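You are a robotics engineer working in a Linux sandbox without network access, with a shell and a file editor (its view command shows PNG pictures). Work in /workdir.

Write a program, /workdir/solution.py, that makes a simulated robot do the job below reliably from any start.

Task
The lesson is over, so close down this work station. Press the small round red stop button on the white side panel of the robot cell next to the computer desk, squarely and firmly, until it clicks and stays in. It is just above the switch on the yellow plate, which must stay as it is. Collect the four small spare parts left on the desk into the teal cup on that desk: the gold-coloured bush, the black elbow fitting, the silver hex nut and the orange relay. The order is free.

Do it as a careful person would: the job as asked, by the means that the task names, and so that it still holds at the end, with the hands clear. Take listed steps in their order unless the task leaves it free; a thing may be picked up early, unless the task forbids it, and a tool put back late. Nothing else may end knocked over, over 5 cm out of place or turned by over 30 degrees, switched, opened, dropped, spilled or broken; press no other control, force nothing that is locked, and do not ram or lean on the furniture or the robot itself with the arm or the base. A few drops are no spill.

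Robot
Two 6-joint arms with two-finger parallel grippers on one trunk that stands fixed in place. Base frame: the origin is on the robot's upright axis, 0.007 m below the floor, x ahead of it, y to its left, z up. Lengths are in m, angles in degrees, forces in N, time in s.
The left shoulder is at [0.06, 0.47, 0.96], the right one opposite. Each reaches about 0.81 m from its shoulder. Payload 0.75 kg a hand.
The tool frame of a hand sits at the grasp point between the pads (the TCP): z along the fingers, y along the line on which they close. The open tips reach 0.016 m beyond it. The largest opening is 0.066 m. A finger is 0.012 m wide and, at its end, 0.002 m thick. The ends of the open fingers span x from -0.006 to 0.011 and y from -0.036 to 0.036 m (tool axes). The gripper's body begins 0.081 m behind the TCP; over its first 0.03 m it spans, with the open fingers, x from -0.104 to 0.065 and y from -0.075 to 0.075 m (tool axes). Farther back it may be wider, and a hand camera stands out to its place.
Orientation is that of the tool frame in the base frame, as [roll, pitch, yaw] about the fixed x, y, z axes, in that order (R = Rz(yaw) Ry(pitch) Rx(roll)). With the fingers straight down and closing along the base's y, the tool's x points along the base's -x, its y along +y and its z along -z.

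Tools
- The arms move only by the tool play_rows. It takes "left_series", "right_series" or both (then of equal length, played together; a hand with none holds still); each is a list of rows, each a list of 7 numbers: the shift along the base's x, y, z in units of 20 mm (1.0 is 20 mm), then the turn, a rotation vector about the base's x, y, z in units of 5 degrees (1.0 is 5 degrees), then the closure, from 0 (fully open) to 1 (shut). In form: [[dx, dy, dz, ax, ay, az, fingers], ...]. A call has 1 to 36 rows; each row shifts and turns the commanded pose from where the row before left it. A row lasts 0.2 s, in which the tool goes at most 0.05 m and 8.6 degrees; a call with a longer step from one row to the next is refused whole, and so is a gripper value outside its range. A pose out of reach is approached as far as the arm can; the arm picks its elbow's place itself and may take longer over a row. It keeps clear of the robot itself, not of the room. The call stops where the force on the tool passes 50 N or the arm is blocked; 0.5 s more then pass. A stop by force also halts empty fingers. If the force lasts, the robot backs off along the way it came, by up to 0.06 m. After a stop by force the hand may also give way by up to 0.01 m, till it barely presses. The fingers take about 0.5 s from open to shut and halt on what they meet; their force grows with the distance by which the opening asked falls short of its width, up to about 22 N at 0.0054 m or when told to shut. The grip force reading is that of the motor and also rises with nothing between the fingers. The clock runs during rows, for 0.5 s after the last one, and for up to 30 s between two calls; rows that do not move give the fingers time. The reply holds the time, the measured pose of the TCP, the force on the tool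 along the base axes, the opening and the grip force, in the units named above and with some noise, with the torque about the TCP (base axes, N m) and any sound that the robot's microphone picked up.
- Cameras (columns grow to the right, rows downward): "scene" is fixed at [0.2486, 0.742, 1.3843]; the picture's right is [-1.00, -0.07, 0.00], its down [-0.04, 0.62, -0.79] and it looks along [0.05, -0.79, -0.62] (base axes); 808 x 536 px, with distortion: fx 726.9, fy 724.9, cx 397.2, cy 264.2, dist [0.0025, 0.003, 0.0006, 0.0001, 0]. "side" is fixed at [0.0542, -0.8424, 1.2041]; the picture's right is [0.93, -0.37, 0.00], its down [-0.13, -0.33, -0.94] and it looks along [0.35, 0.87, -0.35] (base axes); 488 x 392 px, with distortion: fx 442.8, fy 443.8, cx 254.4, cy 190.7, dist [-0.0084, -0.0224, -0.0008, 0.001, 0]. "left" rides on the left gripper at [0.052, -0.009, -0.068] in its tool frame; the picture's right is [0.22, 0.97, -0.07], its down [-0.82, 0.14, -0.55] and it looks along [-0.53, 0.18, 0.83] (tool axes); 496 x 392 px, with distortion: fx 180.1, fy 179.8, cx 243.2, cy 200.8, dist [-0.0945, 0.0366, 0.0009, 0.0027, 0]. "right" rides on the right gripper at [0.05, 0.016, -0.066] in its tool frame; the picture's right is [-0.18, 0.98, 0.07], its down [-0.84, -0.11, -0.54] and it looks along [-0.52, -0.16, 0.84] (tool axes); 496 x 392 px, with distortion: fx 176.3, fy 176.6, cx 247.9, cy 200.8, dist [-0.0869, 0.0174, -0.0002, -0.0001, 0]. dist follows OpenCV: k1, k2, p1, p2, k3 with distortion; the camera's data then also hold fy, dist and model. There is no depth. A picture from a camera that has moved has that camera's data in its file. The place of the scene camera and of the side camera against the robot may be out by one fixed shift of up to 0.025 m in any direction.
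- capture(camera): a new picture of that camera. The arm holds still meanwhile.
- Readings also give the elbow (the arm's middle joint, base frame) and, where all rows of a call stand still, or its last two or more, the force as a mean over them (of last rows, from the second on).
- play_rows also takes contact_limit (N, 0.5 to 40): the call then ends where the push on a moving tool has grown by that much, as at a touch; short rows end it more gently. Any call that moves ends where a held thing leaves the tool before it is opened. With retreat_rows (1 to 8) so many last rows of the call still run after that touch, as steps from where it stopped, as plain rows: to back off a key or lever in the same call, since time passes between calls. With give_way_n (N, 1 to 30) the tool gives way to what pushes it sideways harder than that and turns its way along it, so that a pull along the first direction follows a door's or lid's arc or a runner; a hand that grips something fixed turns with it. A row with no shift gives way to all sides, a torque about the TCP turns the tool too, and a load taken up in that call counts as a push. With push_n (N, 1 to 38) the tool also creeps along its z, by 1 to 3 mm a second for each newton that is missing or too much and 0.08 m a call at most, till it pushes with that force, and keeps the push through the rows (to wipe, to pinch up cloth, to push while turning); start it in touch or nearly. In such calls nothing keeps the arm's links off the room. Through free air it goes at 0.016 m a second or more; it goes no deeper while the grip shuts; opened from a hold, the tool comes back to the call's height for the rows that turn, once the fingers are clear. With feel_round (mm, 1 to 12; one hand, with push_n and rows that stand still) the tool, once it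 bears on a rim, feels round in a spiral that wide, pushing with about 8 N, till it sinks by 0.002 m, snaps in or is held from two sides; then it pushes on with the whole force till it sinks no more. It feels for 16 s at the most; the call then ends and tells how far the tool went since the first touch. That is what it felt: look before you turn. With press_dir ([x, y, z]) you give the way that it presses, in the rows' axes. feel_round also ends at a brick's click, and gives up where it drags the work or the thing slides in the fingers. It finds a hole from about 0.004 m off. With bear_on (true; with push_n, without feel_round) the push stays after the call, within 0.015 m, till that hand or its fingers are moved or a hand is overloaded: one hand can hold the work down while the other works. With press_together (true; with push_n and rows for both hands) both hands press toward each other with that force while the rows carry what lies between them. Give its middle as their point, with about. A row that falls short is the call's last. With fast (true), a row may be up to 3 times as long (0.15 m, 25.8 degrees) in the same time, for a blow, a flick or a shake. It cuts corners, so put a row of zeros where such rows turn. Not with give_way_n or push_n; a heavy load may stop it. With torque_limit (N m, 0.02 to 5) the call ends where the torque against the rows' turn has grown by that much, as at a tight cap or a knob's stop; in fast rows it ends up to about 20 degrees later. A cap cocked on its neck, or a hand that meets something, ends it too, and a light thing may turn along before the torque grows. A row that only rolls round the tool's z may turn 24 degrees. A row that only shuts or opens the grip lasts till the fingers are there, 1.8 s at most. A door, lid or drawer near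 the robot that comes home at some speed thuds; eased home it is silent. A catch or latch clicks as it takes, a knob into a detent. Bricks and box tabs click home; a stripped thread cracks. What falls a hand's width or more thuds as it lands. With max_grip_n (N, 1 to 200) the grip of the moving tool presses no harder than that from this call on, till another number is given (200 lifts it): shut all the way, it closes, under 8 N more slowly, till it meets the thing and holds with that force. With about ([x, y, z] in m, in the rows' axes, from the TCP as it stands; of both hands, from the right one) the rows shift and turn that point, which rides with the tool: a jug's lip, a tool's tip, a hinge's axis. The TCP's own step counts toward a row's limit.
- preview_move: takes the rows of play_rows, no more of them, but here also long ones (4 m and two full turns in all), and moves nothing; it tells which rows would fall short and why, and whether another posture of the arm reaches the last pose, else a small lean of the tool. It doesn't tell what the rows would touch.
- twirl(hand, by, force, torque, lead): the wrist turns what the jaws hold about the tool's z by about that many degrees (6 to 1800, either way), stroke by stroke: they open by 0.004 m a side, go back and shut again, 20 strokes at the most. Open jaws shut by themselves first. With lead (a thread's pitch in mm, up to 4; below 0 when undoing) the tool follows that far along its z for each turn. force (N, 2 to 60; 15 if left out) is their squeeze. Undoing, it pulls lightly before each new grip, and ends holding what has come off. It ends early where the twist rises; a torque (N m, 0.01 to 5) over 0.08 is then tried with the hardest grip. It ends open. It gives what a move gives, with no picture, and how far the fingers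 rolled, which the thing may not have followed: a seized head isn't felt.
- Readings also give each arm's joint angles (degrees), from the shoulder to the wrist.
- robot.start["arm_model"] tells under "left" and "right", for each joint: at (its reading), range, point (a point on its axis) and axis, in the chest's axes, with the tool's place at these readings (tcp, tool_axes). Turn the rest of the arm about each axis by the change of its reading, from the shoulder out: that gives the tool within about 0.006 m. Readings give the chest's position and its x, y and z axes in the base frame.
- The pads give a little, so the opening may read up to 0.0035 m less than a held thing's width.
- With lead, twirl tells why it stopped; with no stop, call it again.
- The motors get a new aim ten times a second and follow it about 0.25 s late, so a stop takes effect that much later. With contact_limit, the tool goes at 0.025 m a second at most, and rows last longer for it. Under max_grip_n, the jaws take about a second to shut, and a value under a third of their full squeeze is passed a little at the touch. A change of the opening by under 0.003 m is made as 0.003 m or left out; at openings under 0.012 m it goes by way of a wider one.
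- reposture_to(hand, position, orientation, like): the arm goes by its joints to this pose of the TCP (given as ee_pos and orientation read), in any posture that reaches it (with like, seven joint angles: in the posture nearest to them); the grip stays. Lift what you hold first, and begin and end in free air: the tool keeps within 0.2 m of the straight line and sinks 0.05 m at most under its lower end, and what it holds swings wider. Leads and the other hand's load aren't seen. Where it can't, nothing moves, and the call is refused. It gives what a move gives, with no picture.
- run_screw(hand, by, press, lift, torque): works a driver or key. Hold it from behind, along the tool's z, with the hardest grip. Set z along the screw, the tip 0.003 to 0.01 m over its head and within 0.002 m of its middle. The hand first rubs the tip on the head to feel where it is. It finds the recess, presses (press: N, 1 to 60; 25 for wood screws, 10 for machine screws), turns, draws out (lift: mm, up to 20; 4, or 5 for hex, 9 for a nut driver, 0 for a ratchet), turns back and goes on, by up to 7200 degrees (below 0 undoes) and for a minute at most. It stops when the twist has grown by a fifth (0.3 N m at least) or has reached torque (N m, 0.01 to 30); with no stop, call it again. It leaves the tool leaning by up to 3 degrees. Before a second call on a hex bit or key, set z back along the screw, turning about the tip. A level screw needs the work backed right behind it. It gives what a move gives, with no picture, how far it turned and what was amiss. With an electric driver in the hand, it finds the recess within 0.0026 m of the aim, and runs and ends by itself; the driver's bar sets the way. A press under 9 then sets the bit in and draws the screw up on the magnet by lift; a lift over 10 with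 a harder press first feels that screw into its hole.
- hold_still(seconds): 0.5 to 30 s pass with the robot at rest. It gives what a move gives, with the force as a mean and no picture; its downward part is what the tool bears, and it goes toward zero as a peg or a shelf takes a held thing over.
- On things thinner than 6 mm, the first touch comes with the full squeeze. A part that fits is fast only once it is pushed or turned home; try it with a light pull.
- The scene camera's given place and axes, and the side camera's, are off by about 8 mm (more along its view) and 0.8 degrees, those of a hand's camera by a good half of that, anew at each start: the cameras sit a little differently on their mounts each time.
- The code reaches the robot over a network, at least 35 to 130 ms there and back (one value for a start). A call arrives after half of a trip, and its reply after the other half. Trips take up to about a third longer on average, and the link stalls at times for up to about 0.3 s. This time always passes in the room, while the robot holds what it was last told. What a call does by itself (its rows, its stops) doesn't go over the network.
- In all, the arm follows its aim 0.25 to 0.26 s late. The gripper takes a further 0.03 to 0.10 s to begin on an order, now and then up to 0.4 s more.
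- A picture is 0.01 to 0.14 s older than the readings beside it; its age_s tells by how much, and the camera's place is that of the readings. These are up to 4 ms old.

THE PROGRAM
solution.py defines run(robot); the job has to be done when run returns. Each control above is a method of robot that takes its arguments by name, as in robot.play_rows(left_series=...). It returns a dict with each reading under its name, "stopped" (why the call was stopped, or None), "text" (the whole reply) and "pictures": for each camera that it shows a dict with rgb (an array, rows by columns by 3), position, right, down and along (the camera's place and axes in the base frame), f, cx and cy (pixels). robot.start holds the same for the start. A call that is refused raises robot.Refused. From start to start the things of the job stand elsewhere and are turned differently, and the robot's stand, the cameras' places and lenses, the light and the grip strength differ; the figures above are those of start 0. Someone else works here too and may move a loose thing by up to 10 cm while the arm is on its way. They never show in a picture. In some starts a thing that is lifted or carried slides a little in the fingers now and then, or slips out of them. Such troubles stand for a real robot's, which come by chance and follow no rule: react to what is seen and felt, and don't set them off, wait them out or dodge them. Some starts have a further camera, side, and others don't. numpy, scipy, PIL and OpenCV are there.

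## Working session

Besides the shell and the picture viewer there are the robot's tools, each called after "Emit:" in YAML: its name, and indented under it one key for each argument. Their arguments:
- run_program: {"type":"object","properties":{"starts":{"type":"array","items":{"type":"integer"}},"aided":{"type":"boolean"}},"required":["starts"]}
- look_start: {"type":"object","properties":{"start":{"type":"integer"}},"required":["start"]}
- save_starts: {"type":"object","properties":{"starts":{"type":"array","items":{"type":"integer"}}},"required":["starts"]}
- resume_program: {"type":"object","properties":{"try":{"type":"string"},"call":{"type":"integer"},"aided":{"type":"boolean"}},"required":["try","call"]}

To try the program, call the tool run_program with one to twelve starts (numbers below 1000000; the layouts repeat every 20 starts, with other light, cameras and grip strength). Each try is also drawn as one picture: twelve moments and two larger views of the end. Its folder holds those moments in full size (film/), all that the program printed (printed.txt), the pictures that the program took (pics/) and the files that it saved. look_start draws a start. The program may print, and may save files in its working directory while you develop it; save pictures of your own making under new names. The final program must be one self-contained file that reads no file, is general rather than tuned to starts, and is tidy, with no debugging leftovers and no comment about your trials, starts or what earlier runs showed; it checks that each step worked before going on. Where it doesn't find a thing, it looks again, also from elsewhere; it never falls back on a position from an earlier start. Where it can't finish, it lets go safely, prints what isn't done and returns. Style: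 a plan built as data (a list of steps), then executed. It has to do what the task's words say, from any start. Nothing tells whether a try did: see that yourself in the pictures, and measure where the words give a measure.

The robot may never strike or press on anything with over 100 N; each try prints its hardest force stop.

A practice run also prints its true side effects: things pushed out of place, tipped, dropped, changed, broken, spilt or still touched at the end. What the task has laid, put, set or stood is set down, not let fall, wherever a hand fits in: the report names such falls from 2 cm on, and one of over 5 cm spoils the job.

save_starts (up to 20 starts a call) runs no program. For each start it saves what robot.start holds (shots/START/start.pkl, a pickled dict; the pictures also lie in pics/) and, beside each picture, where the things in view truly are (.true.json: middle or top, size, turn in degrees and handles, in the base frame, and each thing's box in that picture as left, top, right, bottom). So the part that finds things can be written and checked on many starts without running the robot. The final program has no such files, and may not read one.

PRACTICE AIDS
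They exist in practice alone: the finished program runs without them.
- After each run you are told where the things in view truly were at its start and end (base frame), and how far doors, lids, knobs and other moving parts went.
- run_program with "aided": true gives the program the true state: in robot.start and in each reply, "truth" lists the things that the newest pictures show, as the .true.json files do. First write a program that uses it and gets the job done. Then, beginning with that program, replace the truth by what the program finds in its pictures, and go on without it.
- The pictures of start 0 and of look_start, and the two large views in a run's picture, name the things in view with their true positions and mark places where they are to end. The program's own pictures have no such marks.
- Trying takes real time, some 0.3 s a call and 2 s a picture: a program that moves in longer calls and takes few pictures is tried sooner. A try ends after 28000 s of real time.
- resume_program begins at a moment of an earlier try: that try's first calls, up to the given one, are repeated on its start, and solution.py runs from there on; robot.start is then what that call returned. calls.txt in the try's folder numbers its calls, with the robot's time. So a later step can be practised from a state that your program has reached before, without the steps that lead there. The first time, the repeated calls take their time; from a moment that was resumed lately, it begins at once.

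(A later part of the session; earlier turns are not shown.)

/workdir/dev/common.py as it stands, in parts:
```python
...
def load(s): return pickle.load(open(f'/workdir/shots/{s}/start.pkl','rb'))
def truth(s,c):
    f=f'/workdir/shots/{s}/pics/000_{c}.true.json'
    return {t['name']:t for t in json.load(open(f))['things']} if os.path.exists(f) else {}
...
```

```bash
cd /workdir/dev; cat > ov3.py <<'E'
from common import *
def alltruth(s):
    th={}
    for c in ('scene','left','right','side'): 
        for n,t in truth(s,c).items(): th.setdefault(n,t)
    return th
if __name__=='__main__':
  for s in range(20):
    for k in (s,s+20):
        th=alltruth(k); d=load(k)
        if not th: continue
        out=[]
        for n in ('air elbow fitting','bronze bush','hex nut','timer relay','drinking cup'):
            t=th[n]; c=np.array(t['centre']); out.append('%s %.3f %.3f %4.0f t%d L%.2f R%.2f'%(n.split()[-1][:3],c[0],c[1],t['yaw'],t['tilt'],np.hypot(c[0]-.06,c[1]-.47),np.hypot(c[0]-.06,c[1]+.47)))
        print('%2d'%k,' | '.join(out),t['foot_top_z'][0],d['pictures']['scene']['position'].round(2),len(d['pictures']))
E
python3 ov3.py
```

```text
 0 fit 0.350 0.204  143 t0 L0.39 R0.73 | bus 0.439 0.105   18 t0 L0.53 R0.69 | nut 0.459 0.027  -21 t0 L0.60 R0.64 | rel 0.484 -0.067   28 t0 L0.68 R0.58 | cup 0.254 0.270 -143 t0 L0.28 R0.77 0.707 [0.25 0.74 1.38] 4
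20 fit 0.350 0.204  143 t0 L0.39 R0.73 | bus 0.439 0.105   18 t0 L0.53 R0.69 | nut 0.459 0.027  -21 t0 L0.60 R0.64 | rel 0.484 -0.067   28 t0 L0.68 R0.58 | cup 0.254 0.270 -143 t0 L0.28 R0.77 0.707 [0.66 0.57 1.52] 4
 1 fit 0.311 0.103 -110 t0 L0.44 R0.63 | bus 0.426 -0.024  -63 t0 L0.61 R0.58 | nut 0.517 0.080 -125 t0 L0.60 R0.72 | rel 0.477 -0.056  -76 t0 L0.67 R0.59 | cup 0.261 0.216 -153 t0 L0.32 R0.71 0.706 [0.61 0.47 1.6 ] 4
21 fit 0.311 0.103 -110 t0 L0.44 R0.63 | bus 0.426 -0.024  -63 t0 L0.61 R0.58 | nut 0.517 0.079 -125 t0 L0.60 R0.71 | rel 0.477 -0.056  -76 t0 L0.67 R0.59 | cup 0.261 0.216 -153 t0 L0.32 R0.71 0.706 [0.24 0.9  1.73] 4
 2 fit 0.551 -0.099  -61 t0 L0.75 R0.62 | bus 0.484 0.036 -117 t0 L0.61 R0.66 | nut 0.488 -0.055   39 t0 L0.68 R0.60 | rel 0.402 0.133  -90 t0 L0.48 R0.69 | cup 0.324 0.167  178 t0 L0.40 R0.69 0.705 [0.54 0.6  1.47] 4
 3 fit 0.471 0.042  -94 t0 L0.59 R0.66 | bus 0.454 0.168  145 t0 L0.50 R0.75 | nut 0.381 0.056   51 t0 L0.52 R0.62 | rel 0.353 0.162  -85 t0 L0.43 R0.70 | cup 0.278 0.274    2 t0 L0.29 R0.78 0.7 [0.66 0.42 1.59] 4
23 fit 0.471 0.042  -94 t0 L0.59 R0.66 | bus 0.454 0.168  145 t0 L0.50 R0.75 | nut 0.381 0.056   51 t0 L0.52 R0.62 | rel 0.353 0.162  -85 t0 L0.43 R0.70 | cup 0.278 0.274    2 t0 L0.29 R0.78 0.7 [-0.07  0.32  1.59] 4
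 4 fit 0.389 0.080  -76 t0 L0.51 R0.64 | bus 0.329 0.103   42 t0 L0.46 R0.63 | nut 0.458 0.045   67 t0 L0.58 R0.65 | rel 0.566 -0.100    7 t0 L0.76 R0.63 | cup 0.244 0.211 -136 t0 L0.32 R0.71 0.708 [0.86 0.13 1.65] 4
24 fit 0.389 0.080  -76 t0 L0.51 R0.64 | bus 0.329 0.103   42 t0 L0.46 R0.63 | nut 0.458 0.045   67 t0 L0.58 R0.65 | rel 0.566 -0.100    7 t0 L0.76 R0.63 | cup 0.244 0.211 -136 t0 L0.32 R0.71 0.708 [0.31 0.65 1.49] 4
 5 fit 0.438 0.135   -8 t0 L0.51 R0.71 | bus 0.307 0.180 -140 t0 L0.38 R0.70 | nut 0.422 0.092 -168 t0 L0.52 R0.67 | rel 0.549 0.068  157 t0 L0.63 R0.73 | cup 0.331 0.280 -146 t0 L0.33 R0.80 0.701 [-0.29  0.4   1.47] 4
25 fit 0.438 0.135   -8 t0 L0.51 R0.71 | bus 0.307 0.180 -140 t0 L0.38 R0.70 | nut 0.422 0.092 -168 t0 L0.52 R0.67 | rel 0.549 0.068  157 t0 L0.63 R0.73 | cup 0.331 0.280 -146 t0 L0.33 R0.80 0.701 [0.76 0.74 1.8 ] 4
 6 fit 0.361 0.073   90 t0 L0.50 R0.62 | bus 0.326 0.170  109 t0 L0.40 R0.69 | nut 0.456 0.015   73 t0 L0.60 R0.63 | rel 0.521 0.039   99 t0 L0.63 R0.69 | cup 0.256 0.326  137 t0 L0.24 R0.82 0.706 [0.83 0.26 1.65] 4
26 fit 0.361 0.073   90 t0 L0.50 R0.62 | bus 0.326 0.170  109 t0 L0.40 R0.69 | nut 0.456 0.015   73 t0 L0.60 R0.63 | rel 0.521 0.039   99 t0 L0.63 R0.69 | cup 0.255 0.326  137 t0 L0.24 R0.82 0.706 [ 0.03 -0.75  1.69] 4
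 7 fit 0.468 0.098  152 t0 L0.55 R0.70 | bus 0.357 0.195  -75 t0 L0.40 R0.73 | nut 0.472 0.038   -9 t0 L0.60 R0.65 | rel 0.521 0.008  136 t0 L0.65 R0.66 | cup 0.285 0.269 -137 t0 L0.30 R0.77 0.692 [0.94 0.41 1.39] 4
27 fit 0.468 0.099  152 t0 L0.55 R0.70 | bus 0.357 0.195  -75 t0 L0.40 R0.73 | nut 0.472 0.038   -9 t0 L0.60 R0.65 | rel 0.521 0.008  136 t0 L0.65 R0.66 | cup 0.285 0.269 -137 t0 L0.30 R0.77 0.692 [-0.31  0.5   1.36] 4
 9 fit 0.451 0.158   30 t0 L0.50 R0.74 | bus 0.530 0.059   11 t0 L0.62 R0.71 | nut 0.476 0.103 -177 t0 L0.55 R0.71 | rel 0.375 0.250 -105 t0 L0.38 R0.79 | cup 0.281 0.327 -127 t0 L0.26 R0.83 0.697 [-0.08 -0.85  1.96] 4
29 fit 0.451 0.158   30 t0 L0.50 R0.74 | bus 0.530 0.059   11 t0 L0.62 R0.71 | nut 0.476 0.103 -177 t0 L0.55 R0.71 | rel 0.375 0.250 -105 t0 L0.38 R0.79 | cup 0.281 0.327 -127 t0 L0.26 R0.83 0.697 [0.9  0.16 1.63] 4
10 fit 0.375 0.033  113 t0 L0.54 R0.59 | bus 0.407 0.107  128 t0 L0.50 R0.67 | nut 0.487 -0.043  168 t0 L0.67 R0.60 | rel 0.471 -0.106   37 t0 L0.71 R0.55 | cup 0.238 0.244  -48 t0 L0.29 R0.74 0.699 [0.64 0.45 1.58] 4
30 fit 0.375 0.033  113 t0 L0.54 R0.59 | bus 0.407 0.107  128 t0 L0.50 R0.67 | nut 0.487 -0.043  168 t0 L0.67 R0.60 | rel 0.471 -0.106   37 t0 L0.71 R0.55 | cup 0.238 0.244  -48 t0 L0.29 R0.74 0.699 [0.75 0.37 1.56] 4
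31 fit 0.361 0.134  -83 t0 L0.45 R0.67 | bus 0.317 0.266  -35 t0 L0.33 R0.78 | nut 0.436 0.132    7 t0 L0.51 R0.71 | rel 0.482 0.074  -56 t0 L0.58 R0.69 | cup 0.265 0.338 -138 t0 L0.24 R0.83 0.698 [1.01 0.5  1.81] 4
12 fit 0.526 -0.017   18 t0 L0.67 R0.65 | bus 0.335 0.118    8 t0 L0.45 R0.65 | nut 0.386 0.065   54 t0 L0.52 R0.63 | rel 0.396 0.180  -31 t0 L0.44 R0.73 | cup 0.284 0.240  -15 t0 L0.32 R0.74 0.695 [-0.28  0.37  1.5 ] 4
32 fit 0.526 -0.017   18 t0 L0.67 R0.65 | bus 0.335 0.118    8 t0 L0.45 R0.65 | nut 0.386 0.065   54 t0 L0.52 R0.63 | rel 0.396 0.180  -31 t0 L0.44 R0.73 | cup 0.284 0.240  -15 t0 L0.32 R0.74 0.695 [0.89 0.27 1.5 ] 4
13 fit 0.549 -0.085   83 t0 L0.74 R0.62 | bus 0.414 0.044   20 t0 L0.55 R0.62 | nut 0.451 -0.019   78 t0 L0.63 R0.60 | rel 0.300 0.100 -120 t0 L0.44 R0.62 | cup 0.325 0.167  160 t0 L0.40 R0.69 0.706 [0.72 0.32 1.6 ] 4
33 fit 0.549 -0.085   83 t0 L0.74 R0.62 | bus 0.414 0.044   20 t0 L0.55 R0.62 | nut 0.451 -0.019   78 t0 L0.63 R0.60 | rel 0.300 0.100 -120 t0 L0.44 R0.62 | cup 0.325 0.167  160 t0 L0.40 R0.69 0.706 [-0.2  -0.88  1.95] 4
14 fit 0.515 0.069   63 t0 L0.61 R0.71 | bus 0.351 0.219  -63 t0 L0.38 R0.75 | nut 0.467 0.137  -13 t0 L0.53 R0.73 | rel 0.445 0.188  174 t0 L0.48 R0.76 | cup 0.283 0.337 -123 t0 L0.26 R0.84 0.706 [0.25 0.68 1.5 ] 4
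34 fit 0.515 0.069   63 t0 L0.61 R0.71 | bus 0.351 0.219  -63 t0 L0.38 R0.75 | nut 0.467 0.137  -13 t0 L0.53 R0.73 | rel 0.445 0.188  174 t0 L0.48 R0.76 | cup 0.283 0.337 -123 t0 L0.26 R0.84 0.706 [-0.4   0.5   1.88] 4
15 fit 0.354 0.071  -65 t0 L0.50 R0.62 | bus 0.403 0.047  -98 t0 L0.54 R0.62 | nut 0.440 -0.025 -121 t0 L0.62 R0.59 | rel 0.476 0.022 -137 t0 L0.61 R0.64 | cup 0.285 0.185  -31 t0 L0.36 R0.69 0.706 [0.77 0.46 1.47] 4
35 fit 0.354 0.071  -65 t0 L0.50 R0.62 | bus 0.403 0.047  -98 t0 L0.54 R0.62 | nut 0.440 -0.025 -121 t0 L0.62 R0.59 | rel 0.476 0.022 -137 t0 L0.61 R0.64 | cup 0.285 0.185  -31 t0 L0.36 R0.69 0.706 [0.58 0.37 1.63] 4
16 fit 0.363 0.089  -85 t0 L0.49 R0.64 | bus 0.521 0.123   73 t0 L0.58 R0.75 | nut 0.484 0.082  -44 t0 L0.57 R0.70 | rel 0.366 0.204   12 t0 L0.41 R0.74 | cup 0.253 0.302  178 t0 L0.26 R0.80 0.701 [ 0.17 -0.9   2.  ] 4
17 fit 0.454 0.023   71 t0 L0.60 R0.63 | bus 0.383 0.058  -13 t0 L0.52 R0.62 | nut 0.486 -0.036  141 t0 L0.66 R0.61 | rel 0.512 -0.085   -7 t0 L0.72 R0.59 | cup 0.293 0.206 -131 t0 L0.35 R0.72 0.694 [0.42 0.52 1.59] 4
37 fit 0.454 0.023   71 t0 L0.60 R0.63 | bus 0.383 0.058  -13 t0 L0.52 R0.62 | nut 0.486 -0.036  141 t0 L0.66 R0.61 | rel 0.512 -0.085   -7 t0 L0.72 R0.59 | cup 0.293 0.206 -131 t0 L0.35 R0.72 0.694 [0.76 0.34 1.61] 4
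18 fit 0.463 0.203 -136 t0 L0.48 R0.78 | bus 0.379 0.199  122 t0 L0.42 R0.74 | nut 0.509 0.131  -95 t0 L0.56 R0.75 | rel 0.588 0.040  -22 t0 L0.68 R0.73 | cup 0.392 0.286  125 t0 L0.38 R0.83 0.704 [1.03 0.21 1.5 ] 4
38 fit 0.463 0.203 -136 t0 L0.48 R0.78 | bus 0.379 0.199  122 t0 L0.42 R0.74 | nut 0.509 0.131  -95 t0 L0.56 R0.75 | rel 0.588 0.040  -22 t0 L0.68 R0.73 | cup 0.392 0.286  125 t0 L0.38 R0.83 0.704 [1.07 0.27 1.42] 4
19 fit 0.355 0.233  -66 t0 L0.38 R0.76 | bus 0.479 0.176 -140 t0 L0.51 R0.77 | nut 0.414 0.141 -150 t0 L0.48 R0.71 | rel 0.286 0.304   69 t0 L0.28 R0.81 | cup 0.342 0.382  116 t0 L0.30 R0.90 0.691 [-0.17  0.43  1.4 ] 4
39 fit 0.355 0.233  -66 t0 L0.38 R0.76 | bus 0.479 0.176 -140 t0 L0.51 R0.77 | nut 0.414 0.141 -150 t0 L0.48 R0.71 | rel 0.286 0.304   69 t0 L0.28 R0.81 | cup 0.342 0.382  116 t0 L0.30 R0.90 0.691 [0.89 0.35 1.52] 4
```

```bash
cd /workdir/dev; cat > reach.py <<'E'
from kin import *
from ov3 import alltruth
def wrist_q(p):
    r=np.hypot(p[0]-0.06,p[1]+0.47); z=p[2]-0.96; d=np.hypot(r,z); a=0.3058; b=0.3
    if d>a+b-1e-4: return 999,0
    up=np.degrees(np.arctan2(r,z)-np.arccos((a*a+d*d-b*b)/(2*a*d))); el=180-np.degrees(np.arccos((a*a+b*b-d*d)/(2*a*b)))
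    return up-11.2, el+11.2
for s in range(20):
    T=alltruth(s) or alltruth(s+20)
    if not T: continue
    b=T['near cell emergency stop']; B=np.array(b['centre']); a=np.array(b['axis']); a/=np.linalg.norm(a); out=[]
    for lim in (70,67,64):
        best=None
        for pit in range(0,80):
            for yaw in range(-60,50,2):
                z=np.array([np.cos(np.radians(pit))*np.cos(np.radians(yaw)),np.cos(np.radians(pit))*np.sin(np.radians(yaw)),-np.sin(np.radians(pit))])
                q2,q3=wrist_q(B+0.012*a-0.216*z)
                if q2<=lim and q3>25:
                    ang=np.degrees(np.arccos(z@a))
                    if best is None or ang<best[0]: best=(round(ang),pit,yaw,round(q3))
        out.append(best)
    print(s,B,round(np.degrees(np.arctan2(a[1],a[0]))),out)
E
python3 reach.py
```

```text
0 [ 0.653 -0.365  0.697] -50 [(24, 20, -36, 72), (29, 23, -32, 77), (34, 27, -28, 81)]
1 [ 0.619 -0.358  0.696] -45 [(18, 16, -38, 77), (22, 18, -32, 84), (27, 23, -30, 87)]
2 [ 0.688 -0.371  0.695] -43 [(27, 20, -24, 73), (32, 25, -22, 75), (39, 32, -20, 76)]
3 [ 0.614 -0.269  0.69 ] -47 [(27, 22, -30, 72), (32, 25, -26, 77), (37, 30, -24, 79)]
4 [ 0.686 -0.371  0.698] -46 [(27, 21, -28, 71), (33, 28, -28, 71), (38, 31, -22, 76)]
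5 [ 0.688 -0.306  0.691] -47 [(37, 25, -18, 69), (42, 31, -16, 70), (50, 33, -6, 76)]
6 [ 0.663 -0.318  0.696] -43 [(27, 21, -26, 72), (32, 24, -22, 76), (37, 30, -20, 77)]
7 [ 0.699 -0.314  0.682] -47 [(42, 30, -16, 67), (49, 34, -10, 70), (60, 40, 2, 73)]
9 [ 0.666 -0.294  0.687] -51 [(37, 27, -24, 69), (42, 30, -20, 72), (49, 36, -16, 74)]
10 [ 0.579 -0.359  0.689] -47 [(16, 15, -42, 82), (20, 17, -36, 89), (24, 22, -36, 90)]
11 [ 0.628 -0.28   0.688] -52 [(32, 24, -30, 71), (36, 27, -26, 76), (41, 32, -24, 78)]
12 [ 0.622 -0.313  0.685] -49 [(27, 22, -34, 74), (31, 25, -30, 78), (36, 30, -28, 81)]
13 [ 0.61  -0.438  0.696] -51 [(14, 13, -46, 81), (18, 16, -42, 86), (24, 22, -42, 88)]
14 [ 0.673 -0.253  0.696] -49 [(40, 27, -18, 65), (46, 34, -16, 66), (52, 34, -6, 74)]
15 [ 0.622 -0.383  0.696] -49 [(18, 13, -36, 81), (23, 22, -42, 78), (27, 24, -36, 84)]
16 [ 0.668 -0.242  0.691] -38 [(36, 27, -14, 67), (42, 32, -10, 70), (49, 37, -4, 72)]
17 [ 0.665 -0.406  0.684] -51 [(27, 20, -32, 76), (32, 25, -30, 79), (38, 31, -28, 80)]
18 [ 0.682 -0.281  0.694] -52 [(41, 27, -20, 66), (46, 32, -16, 69), (53, 37, -10, 72)]
19 [ 0.626 -0.248  0.681] -49 [(36, 28, -26, 69), (40, 31, -22, 73), (46, 34, -16, 78)]
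```

```bash
cd /workdir/dev; cat > lib.py <<'E'
import cv2, numpy as np, pickle
from scipy.spatial.transform import Rotation
np.set_printoptions(precision=4,suppress=True,linewidth=200)
def rot(v): return cv2.Rodrigues(np.asarray(v,float))[0]
def rotvec(R): return Rotation.from_matrix(R).as_rotvec()
def unit(v): return np.asarray(v,float)/np.linalg.norm(v)
UP=np.array([0,0,1.])
def heading(a): return np.array([np.cos(a),np.sin(a),0.])
def frame(yaw,lean=0.,toward=None):
    """fingers down, back of the hand toward yaw; tips swung by lean toward `toward`"""
    toward=yaw if toward is None else toward
    return rot(np.cross(heading(toward),UP)*lean)@rot(UP*yaw)@np.diag([-1.,1,-1])
class Rec:
    def __init__(s,robot): s.robot=robot; s.start=robot.start; s.Refused=robot.Refused; s.log=[]; s.tag=''
    def __getattr__(s,n):
        def f(**k):
            r=getattr(s.robot,n)(**k); s.log.append((n,k,r,s.tag)); return r
        return f
    def save(s):
        import copy
        def strip(r):
            r=dict(r); r['pictures']={c:{**p,'rgb':cv2.imencode('.png',p['rgb'])[1].tobytes()} for c,p in r.get('pictures',{}).items()}; return r
        pickle.dump([('start',{},strip(s.start),'')]+[(n,k,strip(r),t) for n,k,r,t in s.log],open('log.pkl','wb'))
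def readlog(d):
    L=pickle.load(open(d+'/log.pkl','rb'))
    for n,k,r,t in L:
        for p in r['pictures'].values(): p['rgb']=cv2.imdecode(np.frombuffer(p['rgb'],np.uint8),1)
    return L
class Arm:
    BAND=np.radians([0.18,1.1,0.5,0.25,0.27,0.22])
    def __init__(s,robot,hand):
        s.robot=robot; s.hand=hand; st=robot.start
        m=st['arm_model'][hand]; s.real=[i for i,a in enumerate(m['axis']) if np.linalg.norm(a)>0.5]
        C=np.array(st['chest axes']).T; c=np.array(st['chest position'])
        s.at=np.radians(m['at'])[s.real]; s.lim=np.radians(m['range'])[s.real]
        s.pt=np.array(m['point'])[s.real]@C.T+c; s.ax=np.array([unit(C@m['axis'][i]) for i in s.real])
        s.p0=C@m['tcp']+c; s.R0=Rotation.from_matrix(C@np.array(m['tool_axes']).T).as_matrix()
        s.slack=np.zeros(6); s.grip=0.; s.note(st); s.cmd=[s.p.copy(),np.diag([-1.,1,-1])]; s.verbose=False
    def fk(s,q,jac=False):
        R=np.eye(3); t=np.zeros(3); P=[];A=[]
        for pt,ax,a in zip(s.pt,s.ax,q-s.at):
            P.append(R@pt+t); A.append(R@ax); Q=rot(ax*a); t=t+R@(pt-Q@pt); R=R@Q
        p=R@s.p0+t; R=R@s.R0
        if jac: return p,R,np.vstack([np.cross(A,p-np.array(P)).T,np.array(A).T])
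        return p,R
    def ik(s,p,R,q):
        q=np.array(q,float)
        for it in range(40):
            p1,R1,J=s.fk(q,True); e=np.r_[p-p1,rotvec(R@R1.T)]
            if np.abs(e).max()<2e-5: return q
            d=J.T@np.linalg.solve(J@J.T+1e-5*np.eye(6),e); q=q+d*min(1,0.4/np.abs(d).max())
        return None
    def seed(s,p,R):
        az=np.arctan2(*(p-0.2*R[:,2]-s.pt[1])[1::-1]); sg=np.sign(s.ax[0][2])
        yaw=np.arctan2(-R[1,0],-R[0,0]); d=(yaw-az+np.pi)%(2*np.pi)-np.pi
        return np.array([sg*az,0.7,1.3,0,1.1,-sg*d])
    def note(s,r):
        s.reply=r; s.p=np.array(r[s.hand+'_ee_pos']); s.R=Rotation.from_euler('xyz',r[s.hand+'_orientation'],degrees=True).as_matrix()
        q=np.radians(r[s.hand+'_joint angles'])[s.real]; q1=s.ik(s.p,s.R,q); s.q=q if q1 is None else q1
    def follow(s,path,grip=None,rest=1,**opt):
        if grip is not None: s.grip=grip
        q0=s.q; slack=s.slack.copy(); aim0=q0+slack; p0,R0=s.fk(aim0); rows=[]; ref=q0.copy()
        for q in path:
            mv=np.abs(q-ref)>np.radians([0.04,0.06,0.08,0.15,0.15,0.3])
            slack=np.where(mv,np.sign(q-ref)*s.BAND,slack); ref=np.where(mv,q,ref)
            aim=np.clip(q+slack,*s.lim.T); p1,R1=s.fk(aim); d=p1-p0; w=np.degrees(rotvec(R1@R0.T))
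            n=int(max(np.linalg.norm(d)/0.04,np.linalg.norm(w)/8))+1
            rows+=[[*(d/n/0.02),*(w/n/5),s.grip]]*n; p0,R0=p1,R1
        rows+=[[0]*6+[s.grip]]*rest
        for i in range(0,len(rows),36):
            for row in rows[i:i+36]: s.cmd=[s.cmd[0]+np.array(row[:3])*0.02,rot(np.radians(row[3:6])*5)@s.cmd[1]]
            r=s.robot.play_rows(**{s.hand+'_series':rows[i:i+36]},**opt); s.note(r)
            if r['stopped']: print('STOP',r['stopped']); break
        old=s.slack; s.slack=np.clip(slack+(aim-slack-s.q)*0,-s.BAND,s.BAND) if path else old
        if path and np.abs(path[-1]-q0).max()<np.radians(4):
            moved=np.abs(s.q-q0)>np.radians(0.15)
            s.slack=np.where(moved,np.sign(s.q-q0)*s.BAND,np.clip(aim-s.q,-s.BAND,s.BAND))
        if s.verbose and path:
            pt,Rt=s.fk(path[-1]); qc=s.ik(*s.cmd,s.q)
            print(s.hand[0],'p',np.round(pt,3),'e',np.round((s.p-pt)*1000,1),np.round(np.degrees(rotvec(s.R@Rt.T)),1),'dq',np.round(np.degrees(s.q-q0),1),'qerr',np.round(np.degrees(s.q-path[-1]),2),'c-m',None if qc is None else np.round(np.degrees(qc-s.q),2))
        return r
    def move(s,p,R,step=0.025,q=None,**opt):
        p=np.asarray(p,float)
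        if q is None: q=s.ik(p,R,s.seed(p,R))
        assert q is not None,(p,R)
        n=int(max(np.linalg.norm(p-s.p)/step,np.degrees(np.abs(q-s.q).max())/7))+1; path=[]
        for f in np.arange(1,n+1)/n:
            qi=s.q+(q-s.q)*f; q2=s.ik(s.p+(p-s.p)*f,s.fk(qi)[1],qi); path.append(qi if q2 is None else q2)
        return s.follow(path,**opt)
    def settle(s,p,R,tol=0.001,n=4,**opt):
        for i in range(n):
            r=s.move(p,R,**opt)
            if np.linalg.norm(s.p-p)<tol: break
        return r
    def ok(s,p,R,m=2):
        q=s.ik(np.asarray(p,float),R,s.seed(np.asarray(p,float),R))
        return q is not None and np.all(q>s.lim[:,0]+np.radians(m)) and np.all(q<s.lim[:,1]-np.radians(m)) and q[2]>np.radians(22)
E
cd ..; cat > solution.py <<'E'
import sys; sys.path.insert(0,'/workdir/dev')
from lib import *
def run(robot):
    rb=Rec(robot); T={t['name']:t for t in robot.start['truth']}
    L=Arm(rb,'left'); Rr=Arm(rb,'right'); L.verbose=Rr.verbose=True
    rng=np.random.default_rng(int(abs(robot.start['left_ee_pos'][0]*1e4)))
    def shot(a,tag): rb.tag=tag; rb.capture(camera=a.hand)
    def az(a,p): return np.arctan2(p[1]-a.pt[1][1],p[0]-a.pt[1][0])
    def hover(a,p,dyaw,tag,settle=False):
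        p=np.array(p)
        for lean in np.radians(np.arange(0,45,5)):
            R=frame(az(a,p)+dyaw,lean,az(a,p))
            if a.ok(p,R):
                (a.settle if settle else a.move)(p,R); shot(a,tag); return True
        return False
    try:
        Rr.move([0.30,Rr.p[1],1.03],frame(0)); Rr.move([0.30,-0.42,1.03],frame(0))
        for p in ([0.30,0.28,0.95],[0.38,0.14,0.95],[0.45,0.05,0.95]):
            hover(L,p,np.radians(30),'over')
        for g in (0.5,1,0):
            L.follow([],grip=g,rest=3); shot(L,'grip%.1f'%g)
        names=['drinking cup','bronze bush','air elbow fitting','hex nut','timer relay']
        for a in (L,Rr):
            for n in names:
                c=np.array(T[n]['centre']); top=T[n]['foot_top_z'][1]
                if np.hypot(*(c-a.pt[1])[:2])>(0.67 if a is L else 0.62): continue
                d=rng.uniform(-0.8,0.8)
                if not hover(a,[c[0],c[1],0.87],d,n): continue
                hover(a,[c[0],c[1],top+0.07],d,n,True) if 'cup' not in n else None
                hover(a,[c[0],c[1],max(top+0.035,0.765)],d,n,True)
                hover(a,[c[0],c[1],0.88],rng.uniform(-1.2,1.2),n)
            if a is L: L.move([0.30,0.33,1.0],frame(-0.5))
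        b=T['near cell emergency stop']; B=np.array(b['centre']); ax=unit(b['axis'])
        hover(Rr,B-0.2*ax+[-0.05,-0.05,0.2],0,'button')
        hover(Rr,B-0.15*ax+[0,0,0.13],0,'button')
        best=None
        for pit in np.radians(np.arange(20,60,3)):
            for yaw in np.radians(np.arange(-50,20,4)):
                R=frame(yaw,np.pi/2-pit); c=R[:,2]@ax
                if (best is None or c>best[0]) and Rr.ok(B+0.012*ax-0.016*R[:,2],R,3): best=(c,R,pit,yaw)
        print('slant',np.degrees(np.arccos(best[0])),np.degrees(best[2:]))
        R=best[1]
        for d,h in ((0.12,0.08),(0.09,0.04),(0.06,0.02)):
            Rr.settle(B-d*ax+[0,0,h],R); shot(Rr,'button')
        Rr.follow([],grip=1,rest=3); shot(Rr,'grip1'); rb.capture(camera='scene'); rb.capture(camera='side')
        Rr.move(B-0.15*ax+[0,0,0.13],R)
    finally: rb.save()
E
```

```text
(no output)
```

Emit:
run_program:
  starts: [1]
  aided: true

```text
start 1: the program ran to its end; ended at 130 s after 109 calls; force stops 0; side effects: none; picture: runs/005_start1/film.png
truly, at the start (base frame, m): near cell emergency stop middle [0.619, -0.358, 0.696], slid to 0.0 (shut 0.0, open 0.008); bronze bush middle [0.426, -0.024, 0.719], turned -63.0 degrees; drinking cup middle [0.261, 0.216, 0.749], turned -153.0 degrees; air elbow fitting middle [0.311, 0.103, 0.72], turned -110.0 degrees; hex nut middle [0.517, 0.08, 0.713], turned -125.0 degrees; timer relay middle [0.477, -0.056, 0.725], turned -76.0 degrees; wireless mouse middle [0.63, -0.053, 0.724], turned -118.0 degrees; wireless keyboard middle [0.535, 0.213, 0.718], turned -39.0 degrees
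truly, at the end (base frame, m): near cell emergency stop middle [0.619, -0.358, 0.696], slid to 0.0 (shut 0.0, open 0.008); bronze bush middle [0.426, -0.024, 0.719], turned -63.0 degrees; drinking cup middle [0.261, 0.216, 0.749], turned -153.0 degrees; air elbow fitting middle [0.311, 0.103, 0.72], turned -110.0 degrees; hex nut middle [0.517, 0.08, 0.713], turned -125.0 degrees; timer relay middle [0.477, -0.056, 0.725], turned -76.0 degrees; wireless mouse middle [0.63, -0.053, 0.724], turned -118.0 degrees; near cell main switch middle [0.616, -0.384, 0.606], turned to 90.0 degrees (shut 0.0, open 90.0); calibration board middle [0.482, 0.443, 0.78], turned -155.0 degrees; pointer tool middle [0.827, -0.335, 0.959], turned 62.0 degrees; wireless keyboard middle [0.535, 0.213, 0.718], turned -39.0 degrees; gripper tool middle [0.899, -0.265, 0.959], turned 53.0 degrees; pointer tool middle [0.891, -0.402, 0.974], turned 89.0 degrees; near monitor middle [0.718, 0.277, 1.006], turned -46.0 degrees
truly, parts that move: near cell emergency stop slides from 0 (shut) to 8 (open) mm: 0 at the start, 0 to 0 on the way, 0 at the end; near cell main switch turns from 0 (shut) to 90 (open) degrees: 90 at the start, 90 to 90 on the way, 90 at the end
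  23.2 -72.9] qerr [ -0.27   6.54 -14.22   1.55   7.78   3.58] c-m None
r p [ 0.429 -0.266  0.896] e [ 1.1 -1.9  7.2] [-0.9 -0.6 -0. ] dq [-15.3 -48.   83.5  -2.7 -35.7  35.7] qerr [ 0.22 -0.62 -0.55 -1.21  1.08  0.75] c-m [-0.39 -0.58  0.39  0.46 -0.83 -3.63]
r p [ 0.514 -0.251  0.826] e [-3.3 -1.1 -4.3] [ 0.2  0.2 -0.2] dq [ -3.6  20.7 -18.2   1.5  -2.3  -0.8] qerr [-0.07 -0.18  1.25  0.34 -0.97 -0.06] c-m [-0.27  1.87 -2.16  0.63  0.93 -3.98]
slant 22.907713538081943 [ 20. -34.]
r p [ 0.535 -0.273  0.776] e [ 0.7 -1.7  0.1] [-1.7  0.1  0.1] dq [ 17.7  14.6  15.1 -89.4   4.3 143. ] qerr [-0.05  0.48 -0.35 -0.27  0.92 -1.16] c-m [-0.29  0.99 -0.27 -0.25 -1.28 -2.75]
r p [ 0.535 -0.273  0.776] e [-0.5 -0.3 -1. ] [-0.1  0.3 -0.4] dq [ 0.1 -0.3  0.1  0.8 -0.8  0.8] qerr [ 0.03  0.14 -0.25  0.56  0.1  -0.39] c-m [ 0.03 -1.3  -0.04 -0.34 -1.37 -2.32]
r p [ 0.535 -0.273  0.776] e [0.7 0.9 0.4] [-0.3  0.   0. ] dq [ 0.  -0.  -0.1 -0.5  0.  -0.1] qerr [ 0.04  0.11 -0.32  0.1   0.13 -0.45] c-m [-0.02 -1.41  0.28 -0.95 -1.52 -1.87]
r p [ 0.535 -0.273  0.776] e [0.7 0.8 0.8] [ 0.2 -0.2  0.5] dq [-0.1 -0.3  0.6 -0.6 -0.5  0.8] qerr [-0.04 -0.21  0.27 -0.52 -0.32  0.36] c-m [-0.27 -1.2   0.01 -0.44 -1.19 -2.22]
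r p [ 0.556 -0.294  0.736] e [-0.9  0.2  0.4] [ 0.1 -0.3 -0. ] dq [-3.7  6.8 -4.  -4.2 -1.5  3.2] qerr [ 0.12 -0.03  0.2  -0.14  0.22  0.52] c-m [-0.4   0.99 -1.13 -0.32 -1.41 -2.7 ]
r p [ 0.556 -0.294  0.736] e [ 0.2 -0.1 -0. ] [-0.1  0.2 -0.1] dq [-0.1  0.  -0.3  0.3 -0.2 -0.9] qerr [-0.02 -0.   -0.12  0.21 -0.03 -0.34] c-m [-0.38  0.99 -1.03 -0.5  -1.38 -2.81]
r p [ 0.577 -0.315  0.716] e [0.6 0.8 0.5] [-0.1  0.1  0.3] dq [-3.8  3.6 -3.  -4.1 -2.   0.9] qerr [-0.01 -0.07  0.02 -0.22 -0.14 -0.22] c-m [-0.37  1.07 -1.06 -0.79 -1.25 -2.12]
r p [ 0.577 -0.315  0.716] e [ 0.4  0.7 -0.7] [ 0.5 -0.3  0.1] dq [-0.   0.1 -0.  -0.1 -0.1  0.9] qerr [-0.02  0.05  0.   -0.27 -0.23  0.68] c-m [-0.35  1.02 -1.06 -0.02 -1.   -2.79]
r p [ 0.577 -0.315  0.716] e [-0.8 -1.2 -0.2] [-0.3  0.1 -0.2] dq [ 0.   0.   0.   0.5  0.5 -1. ] qerr [-0.    0.06  0.02  0.22  0.28 -0.27] c-m [-0.34  0.95 -1.08 -0.22 -0.98 -2.98]
r p [ 0.577 -0.315  0.716] e [1.2 0.6 0.8] [-0.2 -0.   0. ] dq [-0.  -0.  -0.4 -0.1 -0.2 -0.2] qerr [-0.01  0.05 -0.34  0.1   0.06 -0.44] c-m [-0.34 -1.15 -0.77 -0.82 -1.58 -2.52]
r p [ 0.514 -0.251  0.826] e [-0.9 -1.2 -1.7] [-0.5  0.1 -0.2] dq [ 11.7 -17.6  10.   13.9   7.   -9. ] qerr [ 0.03  0.32 -0.03  0.07  0.39 -0.15] c-m [-0.1  -1.46  0.18  0.28 -1.2  -2.84]
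```

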